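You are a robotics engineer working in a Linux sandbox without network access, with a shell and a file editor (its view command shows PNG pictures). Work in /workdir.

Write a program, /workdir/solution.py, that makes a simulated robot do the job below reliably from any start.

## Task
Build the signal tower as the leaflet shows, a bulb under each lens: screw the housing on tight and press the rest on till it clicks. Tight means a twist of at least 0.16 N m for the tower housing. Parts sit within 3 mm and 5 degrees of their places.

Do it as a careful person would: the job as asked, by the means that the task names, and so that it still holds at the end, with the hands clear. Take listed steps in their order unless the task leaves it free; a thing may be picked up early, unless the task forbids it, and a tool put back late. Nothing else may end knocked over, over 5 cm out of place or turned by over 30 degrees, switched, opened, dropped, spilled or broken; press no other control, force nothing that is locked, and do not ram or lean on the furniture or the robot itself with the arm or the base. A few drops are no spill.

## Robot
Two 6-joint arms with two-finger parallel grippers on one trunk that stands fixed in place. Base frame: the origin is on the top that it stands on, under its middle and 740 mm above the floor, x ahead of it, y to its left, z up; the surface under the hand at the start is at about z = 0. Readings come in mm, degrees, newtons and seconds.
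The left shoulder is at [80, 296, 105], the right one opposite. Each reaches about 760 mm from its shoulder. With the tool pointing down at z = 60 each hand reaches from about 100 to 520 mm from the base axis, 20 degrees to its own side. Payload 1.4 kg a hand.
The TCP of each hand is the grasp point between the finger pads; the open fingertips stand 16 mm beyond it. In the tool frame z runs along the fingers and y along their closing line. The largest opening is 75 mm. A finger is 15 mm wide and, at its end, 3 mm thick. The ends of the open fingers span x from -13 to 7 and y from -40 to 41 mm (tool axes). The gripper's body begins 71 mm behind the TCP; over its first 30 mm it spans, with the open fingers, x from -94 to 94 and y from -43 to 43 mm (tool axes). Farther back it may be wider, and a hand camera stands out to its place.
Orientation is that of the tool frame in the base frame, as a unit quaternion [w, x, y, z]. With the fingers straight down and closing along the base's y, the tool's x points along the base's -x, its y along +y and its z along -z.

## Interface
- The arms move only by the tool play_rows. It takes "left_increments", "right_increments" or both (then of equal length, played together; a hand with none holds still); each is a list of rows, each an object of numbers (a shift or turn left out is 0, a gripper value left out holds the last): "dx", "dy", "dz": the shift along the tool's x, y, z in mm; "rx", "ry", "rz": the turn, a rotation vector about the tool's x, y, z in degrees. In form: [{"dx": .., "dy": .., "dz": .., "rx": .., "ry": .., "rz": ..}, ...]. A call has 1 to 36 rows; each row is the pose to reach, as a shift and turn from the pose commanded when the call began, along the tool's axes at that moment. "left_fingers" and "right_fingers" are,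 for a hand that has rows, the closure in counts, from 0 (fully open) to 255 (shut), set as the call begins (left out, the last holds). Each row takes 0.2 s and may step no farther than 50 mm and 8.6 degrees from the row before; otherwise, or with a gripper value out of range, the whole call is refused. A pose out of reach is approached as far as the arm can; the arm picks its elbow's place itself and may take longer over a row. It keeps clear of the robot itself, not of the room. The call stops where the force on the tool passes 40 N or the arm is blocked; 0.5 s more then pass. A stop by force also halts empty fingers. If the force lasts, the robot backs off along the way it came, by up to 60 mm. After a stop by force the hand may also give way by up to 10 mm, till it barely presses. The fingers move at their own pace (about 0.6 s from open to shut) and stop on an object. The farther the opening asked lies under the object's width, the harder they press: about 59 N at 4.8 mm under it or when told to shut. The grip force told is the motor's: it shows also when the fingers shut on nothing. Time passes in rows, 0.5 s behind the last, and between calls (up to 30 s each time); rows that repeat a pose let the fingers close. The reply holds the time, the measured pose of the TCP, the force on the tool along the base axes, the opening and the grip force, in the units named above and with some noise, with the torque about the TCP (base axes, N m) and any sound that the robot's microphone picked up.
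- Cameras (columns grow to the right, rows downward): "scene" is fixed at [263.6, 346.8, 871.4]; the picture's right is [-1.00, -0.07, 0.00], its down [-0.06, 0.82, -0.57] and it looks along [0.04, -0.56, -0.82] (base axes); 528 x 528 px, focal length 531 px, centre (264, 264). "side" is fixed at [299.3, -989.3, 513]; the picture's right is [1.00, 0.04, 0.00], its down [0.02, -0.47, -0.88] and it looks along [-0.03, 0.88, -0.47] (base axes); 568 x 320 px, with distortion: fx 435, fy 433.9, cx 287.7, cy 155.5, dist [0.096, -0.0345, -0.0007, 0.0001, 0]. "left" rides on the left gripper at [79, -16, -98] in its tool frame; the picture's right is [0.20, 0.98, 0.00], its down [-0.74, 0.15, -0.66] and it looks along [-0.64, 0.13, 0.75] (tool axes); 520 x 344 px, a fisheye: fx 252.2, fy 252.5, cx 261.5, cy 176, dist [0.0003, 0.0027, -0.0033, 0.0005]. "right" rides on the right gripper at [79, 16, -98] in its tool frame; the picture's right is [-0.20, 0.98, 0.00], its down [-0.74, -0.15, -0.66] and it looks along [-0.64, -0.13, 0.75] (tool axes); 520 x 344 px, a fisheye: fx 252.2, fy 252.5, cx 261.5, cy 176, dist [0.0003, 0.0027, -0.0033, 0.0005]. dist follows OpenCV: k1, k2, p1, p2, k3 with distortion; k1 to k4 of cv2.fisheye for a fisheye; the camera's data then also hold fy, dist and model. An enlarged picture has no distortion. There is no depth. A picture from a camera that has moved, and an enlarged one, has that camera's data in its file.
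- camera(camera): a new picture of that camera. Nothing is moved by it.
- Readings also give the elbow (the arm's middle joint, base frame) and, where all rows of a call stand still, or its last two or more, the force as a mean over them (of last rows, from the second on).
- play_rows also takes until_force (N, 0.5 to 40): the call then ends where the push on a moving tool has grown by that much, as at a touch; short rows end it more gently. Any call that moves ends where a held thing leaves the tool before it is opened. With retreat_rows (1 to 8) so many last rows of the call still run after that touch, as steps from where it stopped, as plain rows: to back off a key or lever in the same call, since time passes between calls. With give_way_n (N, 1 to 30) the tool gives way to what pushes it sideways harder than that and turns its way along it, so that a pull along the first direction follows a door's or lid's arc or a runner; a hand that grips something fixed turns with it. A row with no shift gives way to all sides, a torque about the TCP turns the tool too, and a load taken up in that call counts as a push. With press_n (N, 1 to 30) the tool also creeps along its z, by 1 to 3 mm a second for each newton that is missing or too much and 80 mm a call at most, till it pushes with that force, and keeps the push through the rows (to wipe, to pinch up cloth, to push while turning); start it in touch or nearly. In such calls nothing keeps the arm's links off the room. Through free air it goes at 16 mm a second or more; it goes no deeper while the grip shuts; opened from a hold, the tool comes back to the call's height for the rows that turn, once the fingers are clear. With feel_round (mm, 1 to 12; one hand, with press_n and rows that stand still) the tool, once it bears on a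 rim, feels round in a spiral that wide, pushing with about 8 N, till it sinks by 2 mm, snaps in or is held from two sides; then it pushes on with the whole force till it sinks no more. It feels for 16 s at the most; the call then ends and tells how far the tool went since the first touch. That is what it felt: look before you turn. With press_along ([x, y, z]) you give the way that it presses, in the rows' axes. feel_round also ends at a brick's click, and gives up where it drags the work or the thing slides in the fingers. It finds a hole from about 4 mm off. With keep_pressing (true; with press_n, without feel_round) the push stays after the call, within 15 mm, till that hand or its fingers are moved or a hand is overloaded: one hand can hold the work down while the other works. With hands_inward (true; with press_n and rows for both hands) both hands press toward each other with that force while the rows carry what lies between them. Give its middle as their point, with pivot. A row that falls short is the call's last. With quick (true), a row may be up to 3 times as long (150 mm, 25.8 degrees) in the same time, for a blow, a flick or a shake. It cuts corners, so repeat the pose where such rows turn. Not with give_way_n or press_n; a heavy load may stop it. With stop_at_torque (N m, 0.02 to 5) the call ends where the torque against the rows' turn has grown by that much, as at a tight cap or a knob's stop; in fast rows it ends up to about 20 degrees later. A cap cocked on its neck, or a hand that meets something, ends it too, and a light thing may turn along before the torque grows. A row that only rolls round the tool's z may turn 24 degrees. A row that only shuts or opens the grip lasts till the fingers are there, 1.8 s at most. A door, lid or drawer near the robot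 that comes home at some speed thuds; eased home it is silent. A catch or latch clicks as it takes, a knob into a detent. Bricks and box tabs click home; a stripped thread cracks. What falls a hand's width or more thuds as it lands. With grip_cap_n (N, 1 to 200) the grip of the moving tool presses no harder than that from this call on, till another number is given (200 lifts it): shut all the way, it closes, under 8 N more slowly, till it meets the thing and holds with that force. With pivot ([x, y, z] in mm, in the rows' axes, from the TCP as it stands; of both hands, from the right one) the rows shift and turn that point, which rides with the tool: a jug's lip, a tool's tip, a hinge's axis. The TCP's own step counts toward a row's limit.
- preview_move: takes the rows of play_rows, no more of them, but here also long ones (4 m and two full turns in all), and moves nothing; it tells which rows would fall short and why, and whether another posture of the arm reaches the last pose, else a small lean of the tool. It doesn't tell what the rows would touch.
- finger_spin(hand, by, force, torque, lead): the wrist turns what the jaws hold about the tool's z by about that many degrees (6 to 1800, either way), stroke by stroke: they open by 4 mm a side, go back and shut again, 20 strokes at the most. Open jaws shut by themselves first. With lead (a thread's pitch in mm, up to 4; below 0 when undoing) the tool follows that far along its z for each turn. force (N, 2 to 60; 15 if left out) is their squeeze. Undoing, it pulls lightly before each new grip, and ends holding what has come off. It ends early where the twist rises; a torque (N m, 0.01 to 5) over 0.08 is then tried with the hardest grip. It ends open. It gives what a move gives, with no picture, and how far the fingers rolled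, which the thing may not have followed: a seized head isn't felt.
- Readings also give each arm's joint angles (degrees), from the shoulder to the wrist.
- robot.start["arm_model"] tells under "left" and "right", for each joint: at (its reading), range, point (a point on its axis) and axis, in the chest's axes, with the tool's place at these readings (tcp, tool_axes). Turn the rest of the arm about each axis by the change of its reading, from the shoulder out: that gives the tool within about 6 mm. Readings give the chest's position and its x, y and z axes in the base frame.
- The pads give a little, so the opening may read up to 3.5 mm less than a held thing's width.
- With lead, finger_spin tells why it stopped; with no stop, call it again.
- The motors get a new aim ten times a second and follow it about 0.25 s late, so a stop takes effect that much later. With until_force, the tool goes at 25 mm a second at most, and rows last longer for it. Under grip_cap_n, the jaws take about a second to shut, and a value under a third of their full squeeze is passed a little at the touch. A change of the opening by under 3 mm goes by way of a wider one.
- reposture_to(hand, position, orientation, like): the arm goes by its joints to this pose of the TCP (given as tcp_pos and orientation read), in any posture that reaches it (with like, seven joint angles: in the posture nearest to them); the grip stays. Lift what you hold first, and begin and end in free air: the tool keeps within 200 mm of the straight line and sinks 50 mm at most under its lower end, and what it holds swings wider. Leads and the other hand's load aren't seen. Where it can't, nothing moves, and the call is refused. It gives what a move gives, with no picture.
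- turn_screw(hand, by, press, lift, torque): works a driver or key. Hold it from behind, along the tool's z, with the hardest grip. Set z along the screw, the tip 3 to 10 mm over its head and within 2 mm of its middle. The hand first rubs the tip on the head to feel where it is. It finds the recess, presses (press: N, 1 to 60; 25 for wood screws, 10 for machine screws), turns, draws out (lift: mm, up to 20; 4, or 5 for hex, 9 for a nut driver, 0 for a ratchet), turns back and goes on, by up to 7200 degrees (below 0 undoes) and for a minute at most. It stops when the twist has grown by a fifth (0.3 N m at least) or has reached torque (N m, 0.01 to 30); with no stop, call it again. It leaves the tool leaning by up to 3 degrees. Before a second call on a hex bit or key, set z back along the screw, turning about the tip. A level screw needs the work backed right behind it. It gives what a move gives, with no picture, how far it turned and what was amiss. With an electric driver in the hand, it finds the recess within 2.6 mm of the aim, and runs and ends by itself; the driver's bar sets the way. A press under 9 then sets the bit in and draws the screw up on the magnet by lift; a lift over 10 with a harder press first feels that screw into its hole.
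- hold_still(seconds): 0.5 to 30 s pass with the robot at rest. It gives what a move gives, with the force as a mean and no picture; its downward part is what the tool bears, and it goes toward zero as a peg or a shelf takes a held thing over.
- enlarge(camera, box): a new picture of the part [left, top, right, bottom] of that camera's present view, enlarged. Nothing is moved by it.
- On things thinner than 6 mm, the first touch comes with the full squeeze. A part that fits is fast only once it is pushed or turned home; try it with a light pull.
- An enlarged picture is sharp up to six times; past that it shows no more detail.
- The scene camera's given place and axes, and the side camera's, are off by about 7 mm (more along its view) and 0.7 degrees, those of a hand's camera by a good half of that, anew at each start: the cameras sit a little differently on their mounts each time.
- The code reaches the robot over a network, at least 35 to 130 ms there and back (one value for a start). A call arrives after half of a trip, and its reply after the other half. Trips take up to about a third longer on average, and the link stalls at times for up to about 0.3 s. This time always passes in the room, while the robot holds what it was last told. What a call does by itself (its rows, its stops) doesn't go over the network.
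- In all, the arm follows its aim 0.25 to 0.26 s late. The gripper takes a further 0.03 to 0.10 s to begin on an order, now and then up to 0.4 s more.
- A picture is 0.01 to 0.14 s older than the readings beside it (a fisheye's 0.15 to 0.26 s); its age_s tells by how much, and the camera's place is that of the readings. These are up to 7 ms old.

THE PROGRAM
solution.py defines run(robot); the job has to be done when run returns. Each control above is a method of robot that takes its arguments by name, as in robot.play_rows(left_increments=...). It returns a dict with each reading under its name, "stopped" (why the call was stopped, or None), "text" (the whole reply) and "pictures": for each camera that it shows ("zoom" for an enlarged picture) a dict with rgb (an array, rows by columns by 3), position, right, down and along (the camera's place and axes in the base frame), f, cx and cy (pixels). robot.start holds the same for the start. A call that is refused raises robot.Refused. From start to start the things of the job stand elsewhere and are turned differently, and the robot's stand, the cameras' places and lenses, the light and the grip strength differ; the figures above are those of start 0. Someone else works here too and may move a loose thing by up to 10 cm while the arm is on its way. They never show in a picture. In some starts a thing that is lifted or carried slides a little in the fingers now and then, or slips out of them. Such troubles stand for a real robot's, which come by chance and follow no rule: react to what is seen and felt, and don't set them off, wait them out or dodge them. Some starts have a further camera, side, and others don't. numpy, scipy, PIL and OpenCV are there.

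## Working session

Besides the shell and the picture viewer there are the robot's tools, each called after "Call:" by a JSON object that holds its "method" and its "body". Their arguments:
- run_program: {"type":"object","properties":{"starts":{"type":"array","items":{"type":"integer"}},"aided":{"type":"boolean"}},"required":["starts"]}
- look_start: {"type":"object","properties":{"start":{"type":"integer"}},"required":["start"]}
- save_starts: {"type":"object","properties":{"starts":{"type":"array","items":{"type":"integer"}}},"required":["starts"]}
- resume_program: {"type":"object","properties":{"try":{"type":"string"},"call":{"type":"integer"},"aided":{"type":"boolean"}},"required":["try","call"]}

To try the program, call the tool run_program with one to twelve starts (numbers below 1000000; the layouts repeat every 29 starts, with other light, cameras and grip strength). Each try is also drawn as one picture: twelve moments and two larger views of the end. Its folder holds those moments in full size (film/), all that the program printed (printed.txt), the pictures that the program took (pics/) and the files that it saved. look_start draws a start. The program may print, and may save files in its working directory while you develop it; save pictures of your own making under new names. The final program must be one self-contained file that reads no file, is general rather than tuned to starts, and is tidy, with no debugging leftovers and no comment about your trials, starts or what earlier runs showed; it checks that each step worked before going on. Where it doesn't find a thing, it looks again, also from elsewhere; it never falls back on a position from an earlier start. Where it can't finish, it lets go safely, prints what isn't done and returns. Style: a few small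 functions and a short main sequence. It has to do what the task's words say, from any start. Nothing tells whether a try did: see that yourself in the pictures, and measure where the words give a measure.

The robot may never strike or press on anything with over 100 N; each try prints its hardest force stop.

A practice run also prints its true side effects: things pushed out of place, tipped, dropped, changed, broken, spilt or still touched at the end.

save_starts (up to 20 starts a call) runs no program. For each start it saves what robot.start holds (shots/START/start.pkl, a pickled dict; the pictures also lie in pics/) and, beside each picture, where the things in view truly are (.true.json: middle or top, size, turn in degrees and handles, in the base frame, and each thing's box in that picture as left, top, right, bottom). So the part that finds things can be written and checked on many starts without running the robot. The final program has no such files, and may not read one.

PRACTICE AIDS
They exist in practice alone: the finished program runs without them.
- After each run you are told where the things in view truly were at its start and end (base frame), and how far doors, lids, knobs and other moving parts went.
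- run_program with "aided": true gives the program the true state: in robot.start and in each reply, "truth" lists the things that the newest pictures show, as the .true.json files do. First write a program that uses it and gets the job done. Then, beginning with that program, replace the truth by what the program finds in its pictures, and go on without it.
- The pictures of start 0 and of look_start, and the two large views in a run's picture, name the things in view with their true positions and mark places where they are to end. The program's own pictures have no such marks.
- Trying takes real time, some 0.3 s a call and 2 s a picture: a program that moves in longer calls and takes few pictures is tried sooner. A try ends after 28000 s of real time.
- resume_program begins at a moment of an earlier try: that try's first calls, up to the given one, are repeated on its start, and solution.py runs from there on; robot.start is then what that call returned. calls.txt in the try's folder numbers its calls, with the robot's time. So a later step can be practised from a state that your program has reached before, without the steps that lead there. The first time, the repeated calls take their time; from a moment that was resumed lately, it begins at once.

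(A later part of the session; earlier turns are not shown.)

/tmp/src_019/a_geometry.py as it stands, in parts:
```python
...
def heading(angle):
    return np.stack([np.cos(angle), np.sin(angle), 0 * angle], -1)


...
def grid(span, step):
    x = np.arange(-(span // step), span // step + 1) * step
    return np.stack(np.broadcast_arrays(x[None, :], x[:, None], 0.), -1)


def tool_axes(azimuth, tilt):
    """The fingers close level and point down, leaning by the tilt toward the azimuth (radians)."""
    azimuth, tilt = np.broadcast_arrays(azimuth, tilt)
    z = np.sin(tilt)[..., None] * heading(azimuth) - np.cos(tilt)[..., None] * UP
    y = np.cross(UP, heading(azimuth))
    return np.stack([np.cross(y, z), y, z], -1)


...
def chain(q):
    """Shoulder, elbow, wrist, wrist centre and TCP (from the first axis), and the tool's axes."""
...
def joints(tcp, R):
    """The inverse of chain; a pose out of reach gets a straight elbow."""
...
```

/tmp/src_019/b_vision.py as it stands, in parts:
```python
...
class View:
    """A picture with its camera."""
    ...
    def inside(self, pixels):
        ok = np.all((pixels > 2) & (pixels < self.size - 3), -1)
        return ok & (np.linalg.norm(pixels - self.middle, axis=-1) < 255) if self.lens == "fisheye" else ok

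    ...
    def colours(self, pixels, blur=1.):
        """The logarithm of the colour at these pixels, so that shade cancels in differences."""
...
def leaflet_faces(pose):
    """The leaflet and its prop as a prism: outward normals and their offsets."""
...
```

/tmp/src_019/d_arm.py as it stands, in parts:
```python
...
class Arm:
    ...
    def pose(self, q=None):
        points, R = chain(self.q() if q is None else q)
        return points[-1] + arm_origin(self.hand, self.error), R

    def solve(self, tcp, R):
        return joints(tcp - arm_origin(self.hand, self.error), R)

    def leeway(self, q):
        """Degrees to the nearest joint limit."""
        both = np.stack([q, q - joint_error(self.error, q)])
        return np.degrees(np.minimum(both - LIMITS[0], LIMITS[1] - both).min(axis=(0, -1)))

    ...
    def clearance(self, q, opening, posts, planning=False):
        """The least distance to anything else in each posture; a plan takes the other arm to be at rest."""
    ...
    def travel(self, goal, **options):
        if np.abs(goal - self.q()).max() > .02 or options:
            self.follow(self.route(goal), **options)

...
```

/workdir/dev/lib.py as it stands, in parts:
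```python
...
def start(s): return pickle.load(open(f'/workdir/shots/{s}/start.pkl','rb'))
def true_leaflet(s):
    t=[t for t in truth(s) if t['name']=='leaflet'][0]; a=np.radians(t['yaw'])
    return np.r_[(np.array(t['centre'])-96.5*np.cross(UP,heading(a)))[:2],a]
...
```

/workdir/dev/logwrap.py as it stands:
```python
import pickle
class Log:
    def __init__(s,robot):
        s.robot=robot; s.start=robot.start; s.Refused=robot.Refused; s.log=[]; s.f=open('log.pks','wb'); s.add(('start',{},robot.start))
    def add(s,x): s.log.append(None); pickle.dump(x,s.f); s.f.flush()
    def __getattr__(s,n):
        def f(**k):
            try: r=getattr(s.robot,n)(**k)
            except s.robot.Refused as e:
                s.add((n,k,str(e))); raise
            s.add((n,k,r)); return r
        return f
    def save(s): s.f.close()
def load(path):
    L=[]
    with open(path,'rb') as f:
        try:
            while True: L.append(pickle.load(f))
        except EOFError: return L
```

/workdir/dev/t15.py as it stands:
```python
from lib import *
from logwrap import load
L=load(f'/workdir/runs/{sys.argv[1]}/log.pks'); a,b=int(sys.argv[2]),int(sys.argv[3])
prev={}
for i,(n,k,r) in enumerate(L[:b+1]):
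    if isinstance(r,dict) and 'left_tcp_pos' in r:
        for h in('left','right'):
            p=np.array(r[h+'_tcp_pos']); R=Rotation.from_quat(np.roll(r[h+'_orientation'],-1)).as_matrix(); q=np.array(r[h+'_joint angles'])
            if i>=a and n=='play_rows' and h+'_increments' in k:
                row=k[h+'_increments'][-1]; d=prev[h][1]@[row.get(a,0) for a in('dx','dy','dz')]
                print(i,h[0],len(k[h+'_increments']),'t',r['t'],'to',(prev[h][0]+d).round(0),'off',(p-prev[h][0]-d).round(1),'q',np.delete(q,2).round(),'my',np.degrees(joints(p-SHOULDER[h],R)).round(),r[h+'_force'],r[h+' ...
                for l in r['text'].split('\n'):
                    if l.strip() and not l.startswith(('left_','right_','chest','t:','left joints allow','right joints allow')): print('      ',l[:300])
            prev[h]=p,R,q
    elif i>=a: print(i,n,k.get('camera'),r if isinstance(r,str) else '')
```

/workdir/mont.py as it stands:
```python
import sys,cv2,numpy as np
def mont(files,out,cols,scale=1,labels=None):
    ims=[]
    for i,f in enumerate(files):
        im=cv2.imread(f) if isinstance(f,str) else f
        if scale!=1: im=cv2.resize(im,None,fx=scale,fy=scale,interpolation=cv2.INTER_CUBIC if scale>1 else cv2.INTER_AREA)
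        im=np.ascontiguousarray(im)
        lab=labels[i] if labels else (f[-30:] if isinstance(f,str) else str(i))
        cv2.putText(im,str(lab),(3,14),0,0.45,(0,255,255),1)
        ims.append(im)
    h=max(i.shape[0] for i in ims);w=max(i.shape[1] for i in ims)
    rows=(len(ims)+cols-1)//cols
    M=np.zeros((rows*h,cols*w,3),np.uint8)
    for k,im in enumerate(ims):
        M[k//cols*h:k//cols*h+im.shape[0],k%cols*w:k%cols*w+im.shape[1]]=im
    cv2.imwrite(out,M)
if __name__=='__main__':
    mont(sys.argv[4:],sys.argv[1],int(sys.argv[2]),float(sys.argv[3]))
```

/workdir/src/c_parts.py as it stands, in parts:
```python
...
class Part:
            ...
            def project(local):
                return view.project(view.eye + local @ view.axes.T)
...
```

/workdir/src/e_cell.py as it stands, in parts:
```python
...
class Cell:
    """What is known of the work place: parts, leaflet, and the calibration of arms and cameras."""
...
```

View /workdir/v/a.png

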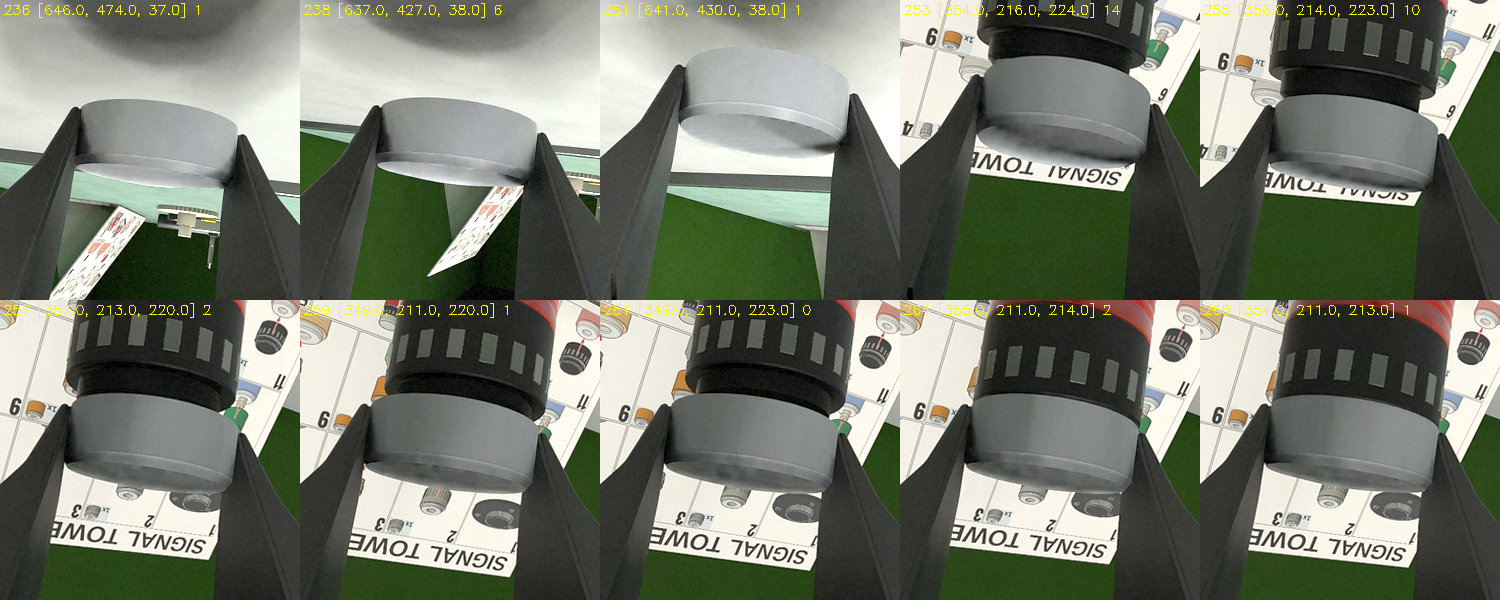

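```bash
cd /workdir; ls runs/019_start1 runs/019_start1/film | head -40; cat runs/019_start1/out.txt; cd dev; python3 t15.py 019_start1 1 30 | cut -c1-260; python3 ../mont.py ../v/a.png 3 1 $(ls ../runs/019_start1/film/* | tail -3) ../shots/1/pics/*.png
```

```text
runs/019_start1:
calls.txt
film
film.png
log.pks
out.txt
pics
printed.txt
solution.py

runs/019_start1/film:
00_0s.png
01_5s.png
02_5s.png
03_33s.png
04_39s.png
05_39s.png
06_46s.png
07_46s.png
08_53s.png
09_61s.png
10_61s.png
11_62s.png
leaflet 13.82354168041044 [516.   124.    -2.18]
Not done: housing, bulb, blue, bulb, green, bulb, orange, bulb, red, buzzer, cap (the right arm was stopped: stopped in row 24 (right hand): the arm was blocked; the commanded pose is now the measured one).
1 l 7 t 2.2 to [260. 299. 150.] off [-1.1  0.5 -2.6] q [  0.  -6. 105.  81.  90.   0.] my [ 0. -6. 91. 95. -0. -0.] [1.4, -0.8, 0.5] 75.0
2 r 7 t 4.6 to [ 256. -258.  150.] off [2.3 1.2 0.4] q [ 12.  -5. 104.  82.  90.   0.] my [12. -5. 90. 95.  0.  0.] [0.9, 0.3, 0.9] 75.0
3 camera scene 
4 camera side 
5 camera right 
6 camera left 
7 l 9 t 33.3 to [211. 174. 151.] off [ 0.3 -0.1  0.8] q [ 40.  -6. 104.  82.  91.   2.] my [-40.  -6.  91.  96.   1.  -2.] [-0.4, -0.2, 0.0] 75.0
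8 camera left 
9 l 9 t 38.6 to [ 97. 103. 149.] off [-0.5  0.2  2.1] q [ 80.  -6. 104.  82.  91.   3.] my [-80.  -6.  90.  96.   1.  -3.] [0.2, 0.9, -0.7] 75.0
10 camera left 
11 l 24 t 45.9 to [187. 455. 151.] off [-0.6 -3.  -1.2] q [-50.  -7. 105.  81.  91.   4.] my [50. -7. 92. 95.  1. -4.] [0.0, -0.6, -0.1] 75.0
12 r 7 t 48.4 to [ 213. -174.  150.] off [-2.3 -0.4 -1.2] q [ 40.  -6. 105.  82.  91.   0.] my [41. -6. 91. 95. -1.  1.] [0.7, 0.5, 0.1] 75.0
13 camera right 
14 r 9 t 53.1 to [  96. -104.  150.] off [-0.3 -1.3  1.5] q [ 80.  -6. 104.  82.  91.   0.] my [80. -6. 91. 96. -1.  0.] [0.5, -0.3, -0.5] 75.0
15 camera right 
16 r 24 t 60.7 to [ 187. -454.  149.] off [-2.1  7.2  1.8] q [-49.  -6. 105.  83.  91.   0.] my [-49.  -6.  91.  96.  -1.   0.] [-0.3, -1.1, 0.7] 75.0
       the right forearm leant on something, up to 14 N
       stops so far: 1
       stopped in row 24 (right hand): the arm was blocked; the commanded pose is now the measured one
17 r 3 t 62.2 to [ 187. -454.  149.] off [-4.   6.5  2.7] q [-50.  -6. 104.  83.  91.   0.] my [-50.  -6.  91.  97.  -1.   0.] [-0.7, 2.6, -0.7] 75.0
       the right forearm leant on something, up to 14 N
       stops so far: 1
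```

View /workdir/v/a.png

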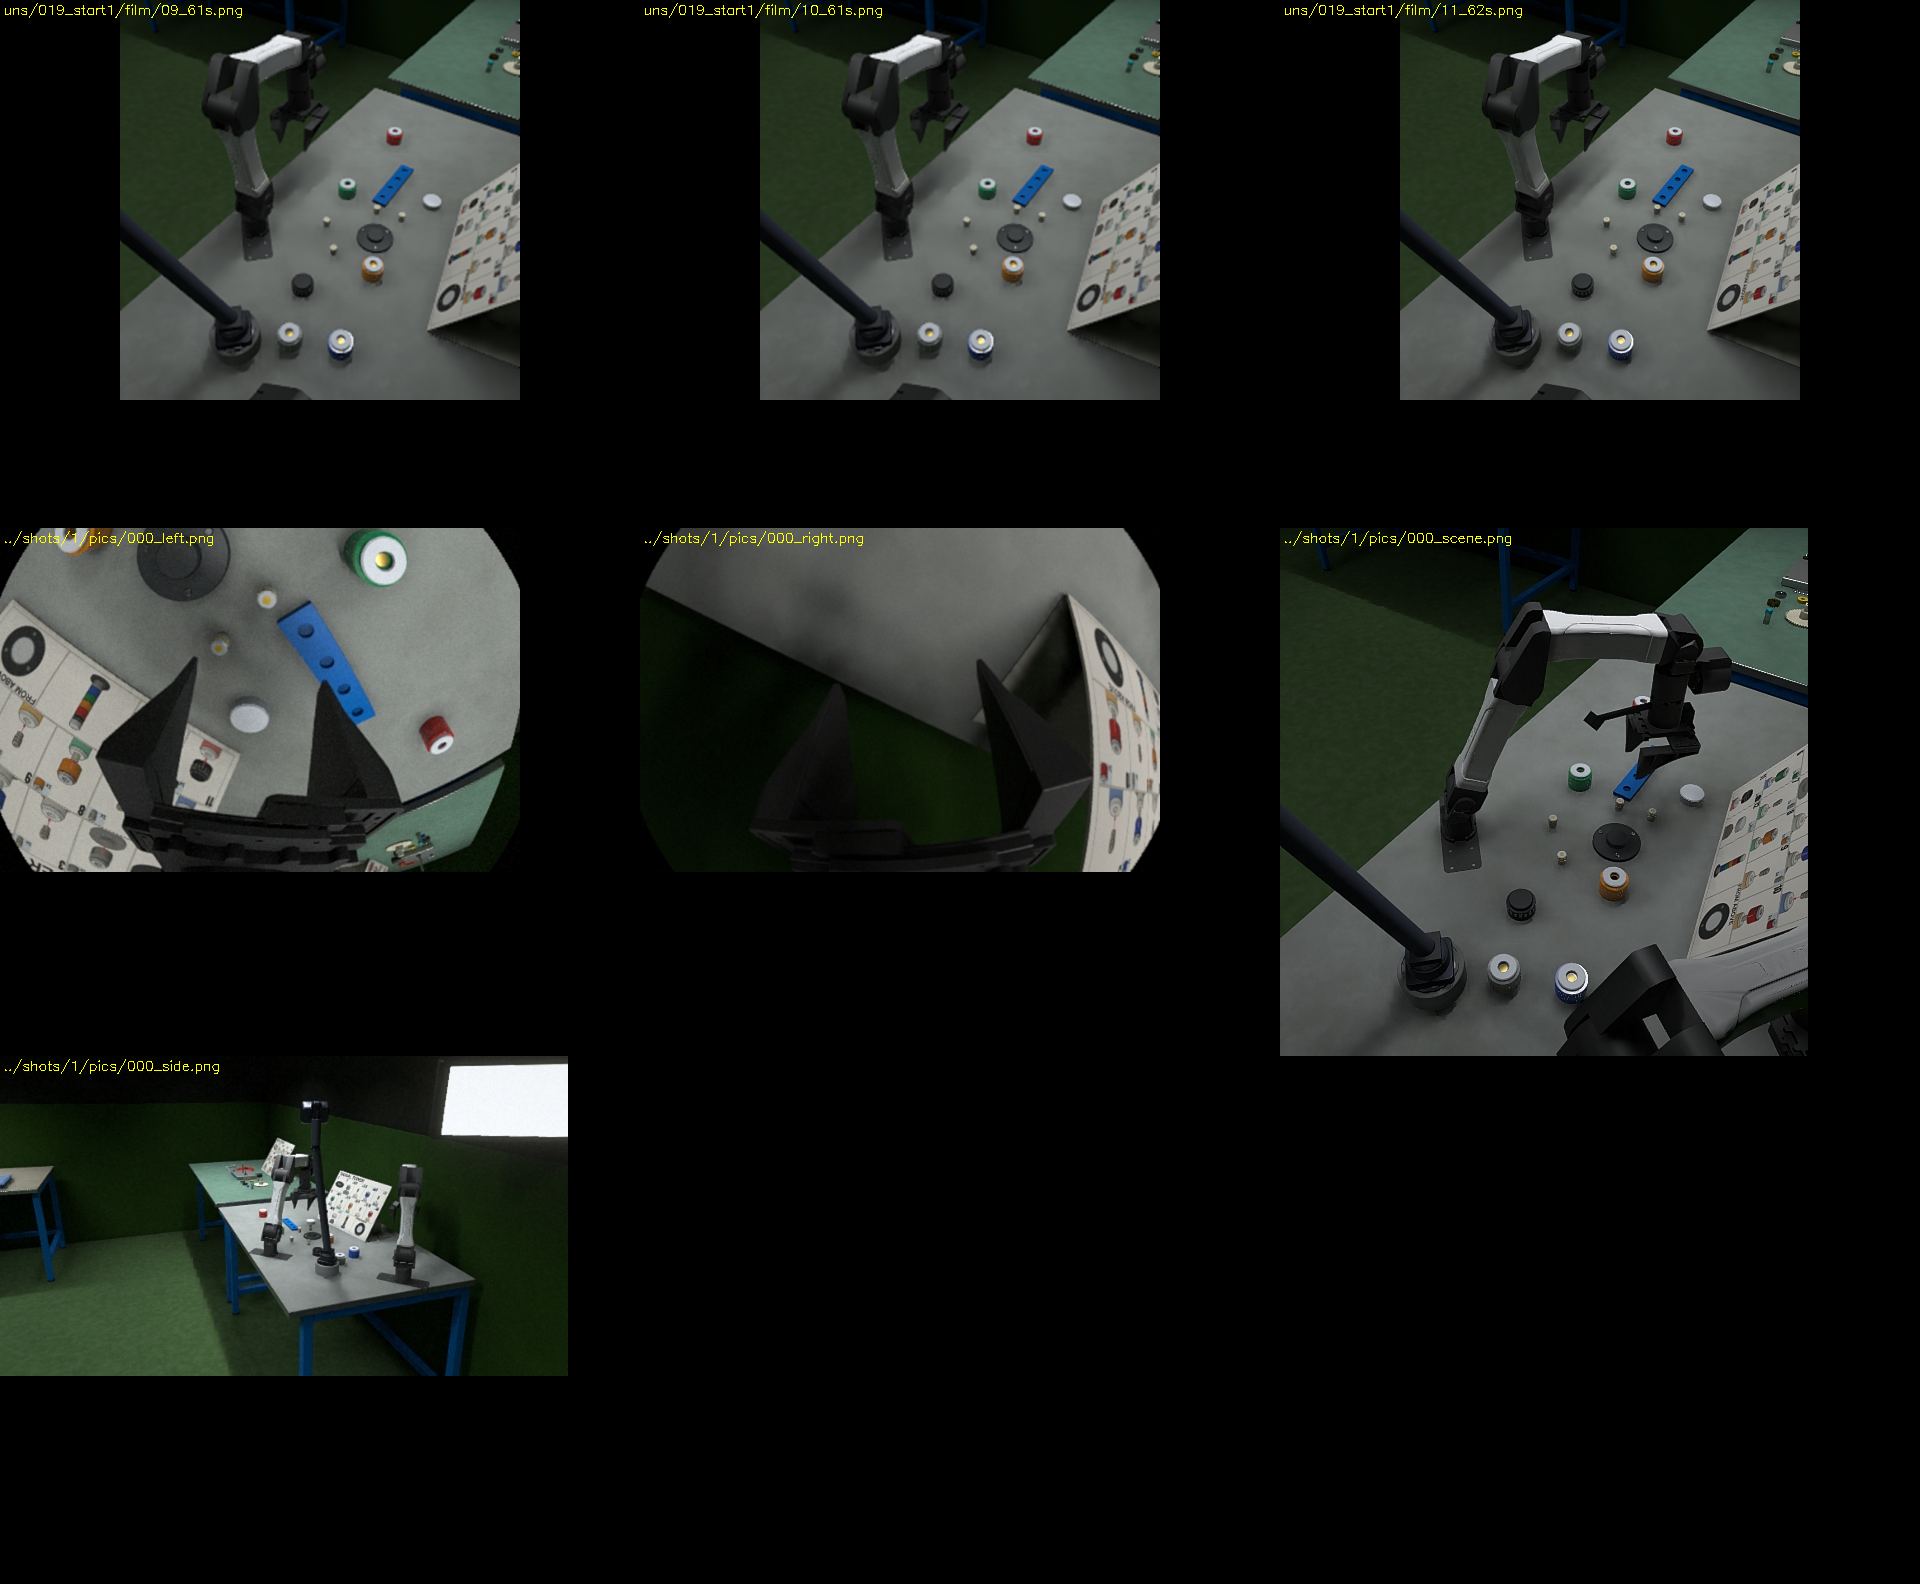

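```bash
cd /workdir; cat > solution.py <<'E'
def run(robot):
    r=robot.camera(camera='side'); p=r['pictures']['side']; print({k:v for k,v in p.items() if k!='rgb'})
    robot.enlarge(camera='side',box=[330,0,568,260])
    robot.camera(camera='right')
    print(robot.hold_still(seconds=1)['text'])
E
head -30 runs/019_start1/calls.txt | cut -c1-100
```

```text
1 2.2 s play_rows
2 4.6 s play_rows
3 4.8 s camera
4 4.9 s camera
5 5.1 s camera
6 5.2 s camera
7 33.3 s play_rows
8 33.4 s camera
9 38.6 s play_rows
10 38.8 s camera
11 45.9 s play_rows
12 48.4 s play_rows
13 48.5 s camera
14 53.1 s play_rows
15 53.2 s camera
16 60.7 s play_rows
17 62.2 s play_rows
```

Call:
{"method": "resume_program", "body": {"try": "019_start1", "call": 16, "aided": true}}

```text
start 1: the program ran to its end; ended at 63 s after 4 calls; force stops 0; side effects: none; picture: runs/021_start1/film.png
truly, at the start (base frame, mm): tower housing middle [107.0, -19.0, 21.0], turned -80.0 degrees; led bulb middle [241.0, 186.0, 13.0], turned 27.0 degrees; lens middle [205.0, -53.0, 21.0], turned -157.0 degrees; led bulb middle [438.0, 258.0, 13.0], turned 120.0 degrees; lens middle [322.0, 384.0, 21.0], turned 173.0 degrees; led bulb middle [242.0, 277.0, 13.0], turned 125.0 degrees; lens middle [317.0, 111.0, 21.0], turned -17.0 degrees; led bulb middle [382.0, 297.0, 13.0], turned 77.0 degrees; lens middle [525.0, 592.0, 21.0], turned 68.0 degrees; buzzer middle [152.0, 102.0, 16.0], turned -171.0 degrees; tower cap middle [539.0, 300.0, 10.0], turned 70.0 degrees; leaflet middle [588.0, 69.0, 133.0], turned -125.0 degrees
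truly, at the end (base frame, mm): tower housing middle [107.0, -19.0, 21.0], turned -80.0 degrees; led bulb middle [241.0, 186.0, 13.0], turned 27.0 degrees; lens middle [205.0, -53.0, 21.0], turned -157.0 degrees; led bulb middle [438.0, 258.0, 13.0], turned 120.0 degrees; lens middle [322.0, 384.0, 21.0], turned 173.0 degrees; led bulb middle [242.0, 277.0, 13.0], turned 125.0 degrees; lens middle [317.0, 111.0, 21.0], turned -17.0 degrees; led bulb middle [382.0, 297.0, 13.0], turned 77.0 degrees; lens middle [525.0, 592.0, 21.0], turned 68.0 degrees; buzzer middle [152.0, 102.0, 16.0], turned -171.0 degrees; tower cap middle [539.0, 300.0, 10.0], turned 70.0 degrees
{'position': array([-1578.6,  -573.6,   808.2]), 'right': array([ 0.4289, -0.9034,  0.    ]), 'down': array([-0.2782, -0.1321, -0.9514]), 'along': array([ 0.8595,  0.408 , -0.308 ]), 'f': 435.0, 'cx': 287.7, 'cy': 155.5, 'fy': 433.9, 'dist': array([ 0.096 , -0.0345, -0.0007,  0.0001,  0.    ]), 'model': 'radial', 'age_s': 0.056}
t: 62.8
left_tcp_pos: [186.2, 451.8, 149.7]
left_orientation: [-0.002, -0.455, 0.891, 0.011]
left_force: [0.0, 0.0, 0.0]
left_mean force: [0.06, 0.14, 0.04]
left_ft_torque: [-0.02, -0.03, 0.02]
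left_opening: 75.0
left_gripper_force: 0.0
left_joint angles: [-50.1, -6.8, 0.0, 105.3, 81.2, 91.2, 4.0]
left_elbow: [53.2, 290.9, 366.9]
right_tcp_pos: [185.1, -447.1, 150.9]
right_orientation: [-0.013, 0.419, 0.908, -0.002]
right_force: [0.0, 0.0, 0.5]
right_mean force: [0.1, 0.04, 0.22]
right_ft_torque: [-0.02, 0.02, 0.0]
right_opening: 75.0
right_gripper_force: 0.1
right_joint angles: [-49.1, -6.2, 0.0, 104.8, 82.7, 90.8, 0.5]
right_elbow: [55.0, -294.0, 368.0]
chest position: [-0.0, -0.1, 105.1]
chest axes: [[1.0, 0.0, 0.0], [0.0, 1.0, 0.0], [0.0, 0.0, 1.0]]
stops so far: 1
```

```bash
cd /workdir; ls runs/021_start1/pics | tail; python3 mont.py v/a.png 2 1.3 $(ls runs/021_start1/pics/*.png | tail -3)
```

```text
024_side.json
024_side.png
025_zoom.json
025_zoom.png
026_right.json
026_right.png
```

View /workdir/v/a.png

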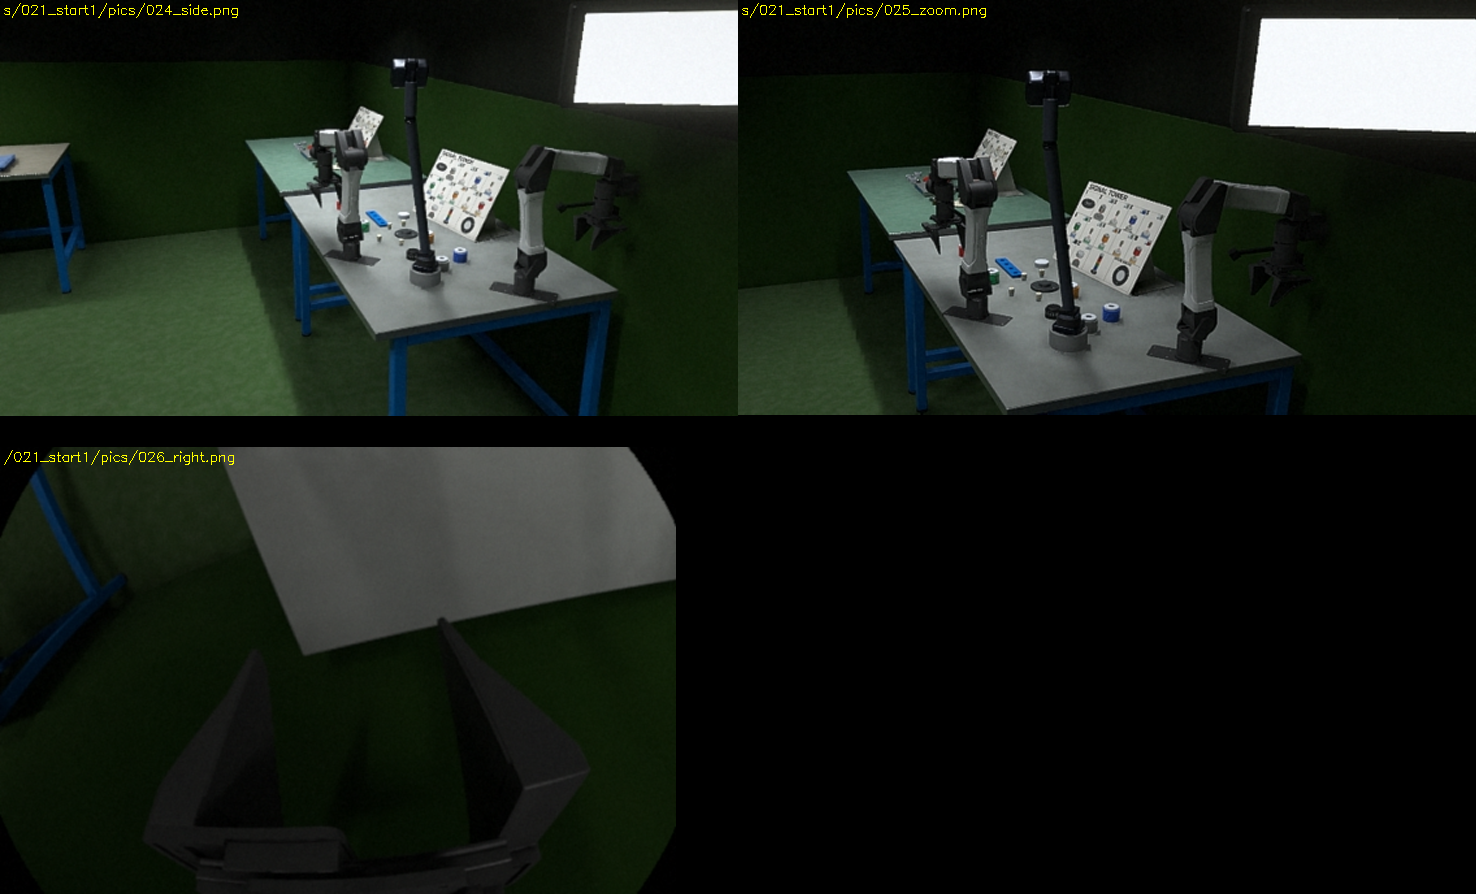

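```bash
cd /workdir/dev; cat > t37.py <<'E'
from lib import *
def ground(views):
    places=(grid(750,15)+[380,0,0]).reshape(-1,3); green=np.zeros(len(places),bool); seen=green.copy()
    for view in views:
        px=view.project(places); c=view.colours(px); ins=view.inside(px)&(np.linalg.norm(places-view.eye,axis=1)<5*view.eye[2])
        g=c[:,1]-np.maximum(c[:,0],c[:,2])
        green|=ins&(g>.15); seen|=ins
    return places,green,seen
def edge(places,green,seen,pose):
    rear=pose*[1,1,0]+LEAFLET_DEPTH*np.cross(UP,heading(pose[2])); best=[]
    for a in np.radians(np.arange(-35,36,2.5)):
        n=np.cross(UP,heading(pose[2]+a)); d=(places-rear)@n
        for o in range(-40,200,10):
            best.append(((green&(d>o)&(d<o+60)).sum()-(green&(d<o)&(d>o-60)).sum(),np.degrees(a),o,n,rear@n+o))
    return max(best,key=lambda b:b[0])
ims=[]
for s in range(29):
    st=start(s); views=[View(n,p) for n,p in st['pictures'].items()]
    P,g,seen=ground(views); pose=true_leaflet(s); b=edge(P,g,seen,pose)
    ext=[]
    for h in SHOULDER:
        R=Rotation.from_quat(np.roll(st[h+'_orientation'],-1)).as_matrix(); q=joints(st[h+'_tcp_pos']-SHOULDER[h],R); pts,_=chain(q)
        ext.append(round((pts[3]+SHOULDER[h]+55*heading(q[0]))@b[3]+38-b[4]))
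    print(s,b[0],round(b[1],1),b[2],'normal',round(np.degrees(np.arctan2(b[3][1],b[3][0]))),'dist',round(b[4]),'motor beyond',ext,[st[h+'_joint angles'][0] for h in SHOULDER])
    n=int(len(P)**.5); im=np.zeros((n,n,3),np.uint8); im.reshape(-1,3)[seen]=120; im.reshape(-1,3)[g]=(0,140,0); im.reshape(-1,3)[np.abs(P@b[3]-b[4])<8]=(0,0,255)
    N,Of=leaflet_faces(pose); im.reshape(-1,3)[((P+UP)@N.T-Of).max(1)<0]=255
    for at in SHOULDER.values(): im.reshape(-1,3)[np.linalg.norm((P-at)[:,:2],axis=1)<30]=(255,0,0)
    ims.append(cv2.resize(im[::-1],None,fx=2,fy=2,interpolation=0))
mont(ims,'/workdir/v/a.png',8,1)
E
python3 t37.py
```

```text
0 244 -5.0 40 normal 44 dist 536 motor beyond [-4, -348] [12.2, 0.3]
1 245 -10.0 80 normal -45 dist 542 motor beyond [-363, -13] [0.3, 12.1]
2 120 2.5 30 normal -2 dist 713 motor beyond [-186, -171] [0.2, 0.2]
3 159 -2.5 50 normal -44 dist 550 motor beyond [-367, -14] [0.2, 0.3]
4 177 12.5 70 normal 53 dist 506 motor beyond [16, -791] [0.3, -59.0]
5 245 5.0 50 normal 89 dist 389 motor beyond [-47, -640] [0.4, 0.3]
6 264 2.5 90 normal 3 dist 772 motor beyond [-226, -250] [0.2, 0.2]
7 184 -7.5 70 normal -46 dist 527 motor beyond [-755, -4] [-59.0, 12.1]
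8 251 -7.5 80 normal -48 dist 528 motor beyond [-765, -8] [-59.0, 12.1]
9 180 0.0 110 normal -92 dist 375 motor beyond [-652, -56] [0.3, 0.2]
10 124 7.5 40 normal 4 dist 742 motor beyond [-190, -226] [0.3, 0.2]
11 259 0.0 90 normal -44 dist 536 motor beyond [-348, -4] [0.2, 12.1]
12 221 -10.0 60 normal -2 dist 743 motor beyond [-219, -198] [0.2, 0.3]
13 216 0.0 50 normal -45 dist 538 motor beyond [-750, -2] [-59.0, 0.3]
14 217 2.5 50 normal -45 dist 534 motor beyond [-751, -7] [-59.0, 12.1]
15 102 5.0 100 normal 5 dist 741 motor beyond [-182, -234] [0.3, 0.2]
16 205 -5.0 60 normal -46 dist 525 motor beyond [-793, 10] [-62.1, 0.3]
17 219 -5.0 50 normal -48 dist 521 motor beyond [-763, -4] [-59.0, 12.2]
18 194 0.0 70 normal -46 dist 530 motor beyond [-798, -4] [-62.1, 12.1]
19 177 10.0 50 normal -42 dist 546 motor beyond [-764, -7] [-61.6, 0.3]
20 197 12.5 50 normal 8 dist 725 motor beyond [-152, -239] [0.3, 0.3]
21 206 0.0 30 normal -44 dist 535 motor beyond [-779, 3] [-62.1, 0.3]
22 313 0.0 50 normal -45 dist 533 motor beyond [-355, -5] [0.2, 12.2]
23 217 15.0 40 normal -41 dist 545 motor beyond [-716, -4] [-59.0, 12.2]
24 225 -7.5 80 normal -45 dist 535 motor beyond [-752, 0] [-59.0, 0.3]
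25 197 -5.0 80 normal -44 dist 549 motor beyond [-751, -13] [-59.0, 0.3]
26 201 -10.0 80 normal -43 dist 550 motor beyond [-783, -14] [-62.1, 12.2]
27 205 -5.0 40 normal -44 dist 534 motor beyond [-779, -1] [-62.1, 12.1]
28 214 0.0 50 normal 4 dist 663 motor beyond [-109, -150] [0.3, 0.2]
```

View /workdir/v/a.png

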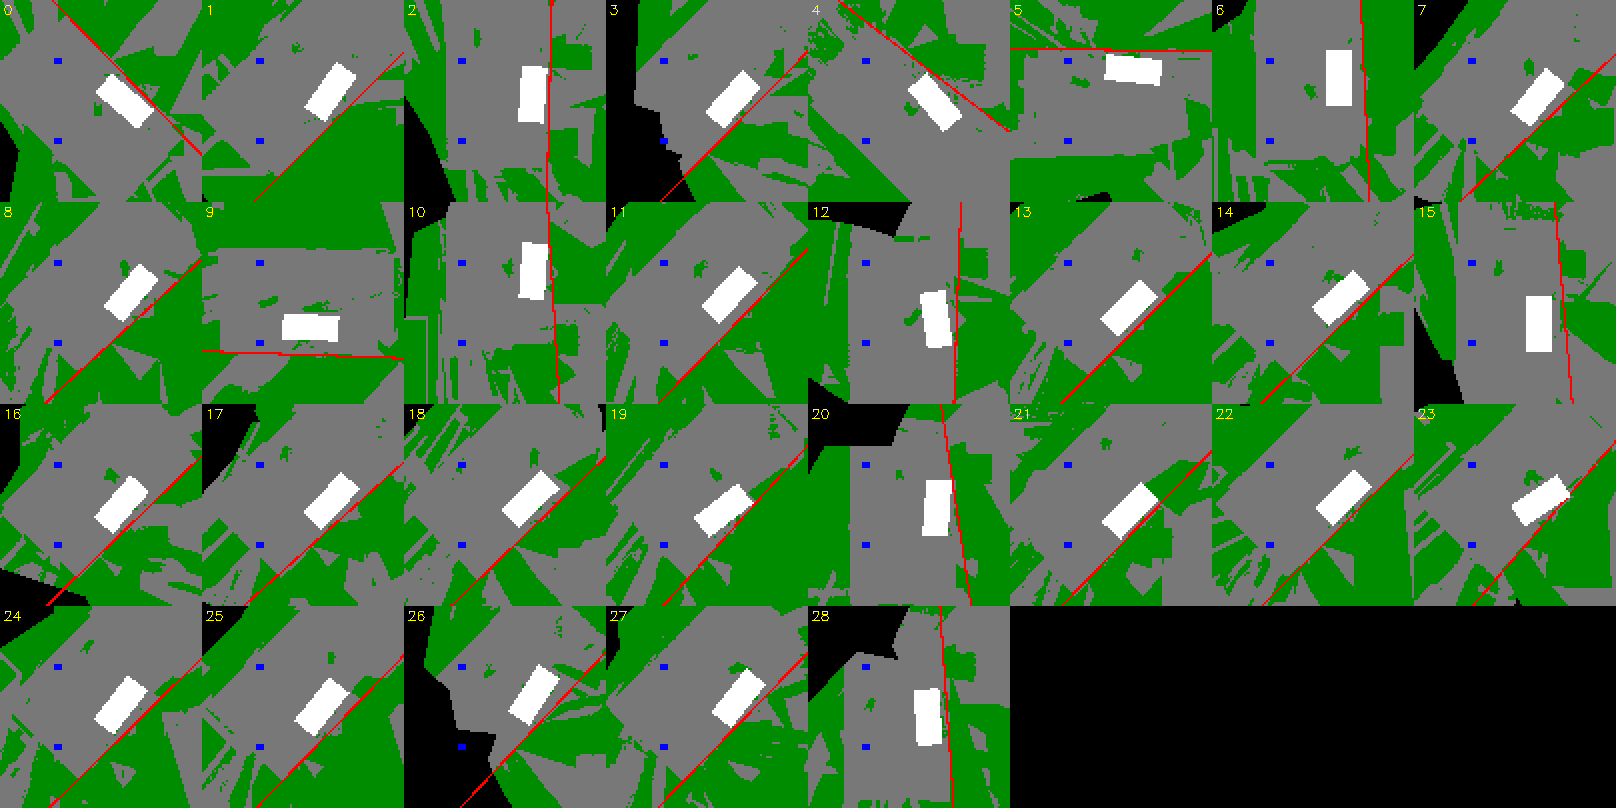

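```bash
cd /workdir; cat > solution.py <<'E'
import sys; sys.path.insert(0,'/workdir/dev')
from devrun import *
def run(robot):
    cell=Cell(robot); arm=cell.arms[0]; arm.travel(arm.rest)
    rs=np.random.RandomState(1); out=[]
    while len(out)<420:
        near=len(out)<260
        pan=rs.uniform(-1.6,1.6) if near else rs.uniform(-1.9,-1.1)
        foot=SHOULDER['left']*[1,1,0]+heading(pan)*(rs.uniform(60,150) if near else rs.uniform(170,600))
        R=tool_axes(pan+rs.uniform(-2,2),rs.choice(TILTS)); q=arm.solve(foot+18*UP-R@TIP,R)
        if arm.leeway(q)<=0: continue
        c=arm.clearance(q,72,[])
        if c<-15 or (not near and c>9 and rs.rand()<.97): continue
        rows=arm.rows(np.array([arm.solve(foot+18*UP-R@TIP+h*UP,R) for h in (90,0)]))
        try: r=robot.preview_move(left_increments=rows); t=r['text'] if isinstance(r,dict) else str(r)
        except robot.Refused as e: t='REF '+str(e)
        out.append((q,c,t))
        if len(out)<4: print(r)
    pickle.dump(out,open('prev.pkl','wb'))
E
```

```text
(no output)
```

Call:
{"method": "run_program", "body": {"starts": [6], "aided": true}}

```text
start 6: the program ran to its end; ended at 36 s after 421 calls; force stops 0; side effects: none; picture: runs/022_start6/film.png
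truly, at the start (base frame, mm): tower housing middle [157.0, -150.0, 21.0], turned -45.0 degrees; led bulb middle [203.0, 362.0, 13.0], turned 99.0 degrees; lens middle [445.0, -137.0, 21.0], turned -104.0 degrees; led bulb middle [335.0, 416.0, 13.0], turned 118.0 degrees; lens middle [340.0, 85.0, 21.0], turned 3.0 degrees; led bulb middle [346.0, 237.0, 13.0], turned -111.0 degrees; lens middle [250.0, 65.0, 21.0], turned -10.0 degrees; led bulb middle [133.0, 467.0, 13.0], turned 50.0 degrees; lens middle [375.0, 164.0, 21.0], turned -165.0 degrees; buzzer middle [153.0, 239.0, 16.0], turned 175.0 degrees; tower cap middle [433.0, 530.0, 10.0], turned -5.0 degrees; leaflet middle [579.0, 168.0, 133.0], turned -90.0 degrees
truly, at the end (base frame, mm): tower housing middle [157.0, -150.0, 21.0], turned -45.0 degrees; led bulb middle [203.0, 362.0, 13.0], turned 99.0 degrees; lens middle [445.0, -137.0, 21.0], turned -104.0 degrees; led bulb middle [335.0, 416.0, 13.0], turned 118.0 degrees; lens middle [340.0, 85.0, 21.0], turned 3.0 degrees; led bulb middle [346.0, 237.0, 13.0], turned -111.0 degrees; lens middle [250.0, 65.0, 21.0], turned -10.0 degrees; led bulb middle [133.0, 467.0, 13.0], turned 50.0 degrees; lens middle [375.0, 164.0, 21.0], turned -165.0 degrees; buzzer middle [153.0, 239.0, 16.0], turned 175.0 degrees; tower cap middle [433.0, 530.0, 10.0], turned -5.0 degrees; leaflet middle [579.0, 168.0, 133.0], turned -90.0 degrees
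.0, 50.0, 31.0], 'yaw': 175.0, 'tilt': 0, 'foot_top_z': [0.0, 31.0]}, {'name': 'tower cap', 'centre': [433.0, 530.0, 10.0], 'size': [50.0, 50.0, 19.0], 'yaw': -5.0, 'tilt': 0, 'foot_top_z': [0.0, 19.0]}, {'name': 'leaflet', 'centre': [579.0, 168.0, 133.0], 'size': [420.0, 193.0, 265.0], 'yaw': -90.0, 'tilt': 0, 'foot_top_z': [0.0, 265.0]}], 'pictures': {}}
{'stopped': None, 'text': "left hand would fall short: row 2 (row 2: the arm would meet the robot's body; short by 51.0 mm and 0.0 degrees; no clear posture reaches the last pose from here; it does with the tool turned by [1.0, 15.0, 0.0] degrees about the base axes)", 'left hand would fall short': "row 2 (row 2: the arm would meet the robot's body; short by 51.0 mm and 0.0 degrees; no clear posture reaches the last pose from here; it does with the tool turned by [1.0, 15.0, 0.0] degrees about the base axes)", 'truth': [{'name': 'tower housing', 'centre': [157.0, -150.0, 21.0], 'size': [50.0, 50.0, 41.0], 'yaw': -45.0, 'tilt': 0, 'foot_top_z': [0.0, 41.0]}, {'name': 'led bulb', 'centre': [203.0, 362.0, 13.0], 'size': [17.0, 17.0, 26.0], 'yaw': 99.0, 'tilt': 0, 'foot_top_z': [0.0, 26.0]}, {'name': 'lens', 'centre': [445.0, -137.0, 21.0], 'size': [50.0, 50.0, 41.0], 'yaw': -104.0, 'tilt': 0, 'foot_top_z': [0.0, 41.0]}, {'name': 'led bulb', 'centre': [335.0, 416.0, 13.0], 'size': [17.0, 17.0, 26.0], 'yaw': 118.0, 'tilt': 0, 'foot_top_z': [0.0, 26.0]}, {'name': 'lens', 'centre': [340.0, 85.0, 21.0], 'size': [50.0, 50.0, 41.0], 'yaw': 3.0, 'tilt': 0, 'foot_top_z': [0.0, 41.0]}, {'name': 'led bulb', 'centre': [346.0, 237.0, 13.0], 'size': [17.0, 17.0, 26.0], 'yaw': -111.0, 'tilt': 0, 'foot_top_z': [0.0, 26.0]}, {'name': 'lens', 'centre': [250.0, 65.0, 21.0], 'size': [50.0, 50.0, 41.0], 'yaw': -10.0, 'tilt': 0, 'foot_top_z':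 [0.0, 41.0]}, {'name': 'led bulb', 'centre': [133.0, 467.0, 13.0], 'size': [17.0, 17.0, 26.0], 'yaw': 50.0, 'tilt': 0, 'foot_top_z': [0.0, 26.0]}, {'name': 'lens', 'centre': [375.0, 164.0, 21.0], 'size': [50.0, 50.0, 41.0], 'yaw': -165.0, 'tilt': 0, 'foot_top_z': [0.0, 41.0]}, {'name': 'buzzer', 'centre': [153.0, 239.0, 16.0], 'size': [50.0, 50.0, 31.0], 'yaw': 175.0, 'tilt': 0, 'foot_top_z': [0.0, 31.0]}, {'name': 'tower cap', 'centre': [433.0, 530.0, 10.0], 'size': [50.0, 50.0, 19.0], 'yaw': -5.0, 'tilt': 0, 'foot_top_z': [0.0, 19.0]}, {'name': 'leaflet', 'centre': [579.0, 168.0, 133.0], 'size': [420.0, 193.0, 265.0], 'yaw': -90.0, 'tilt': 0, 'foot_top_z': [0.0, 265.0]}], 'pictures': {}}
```

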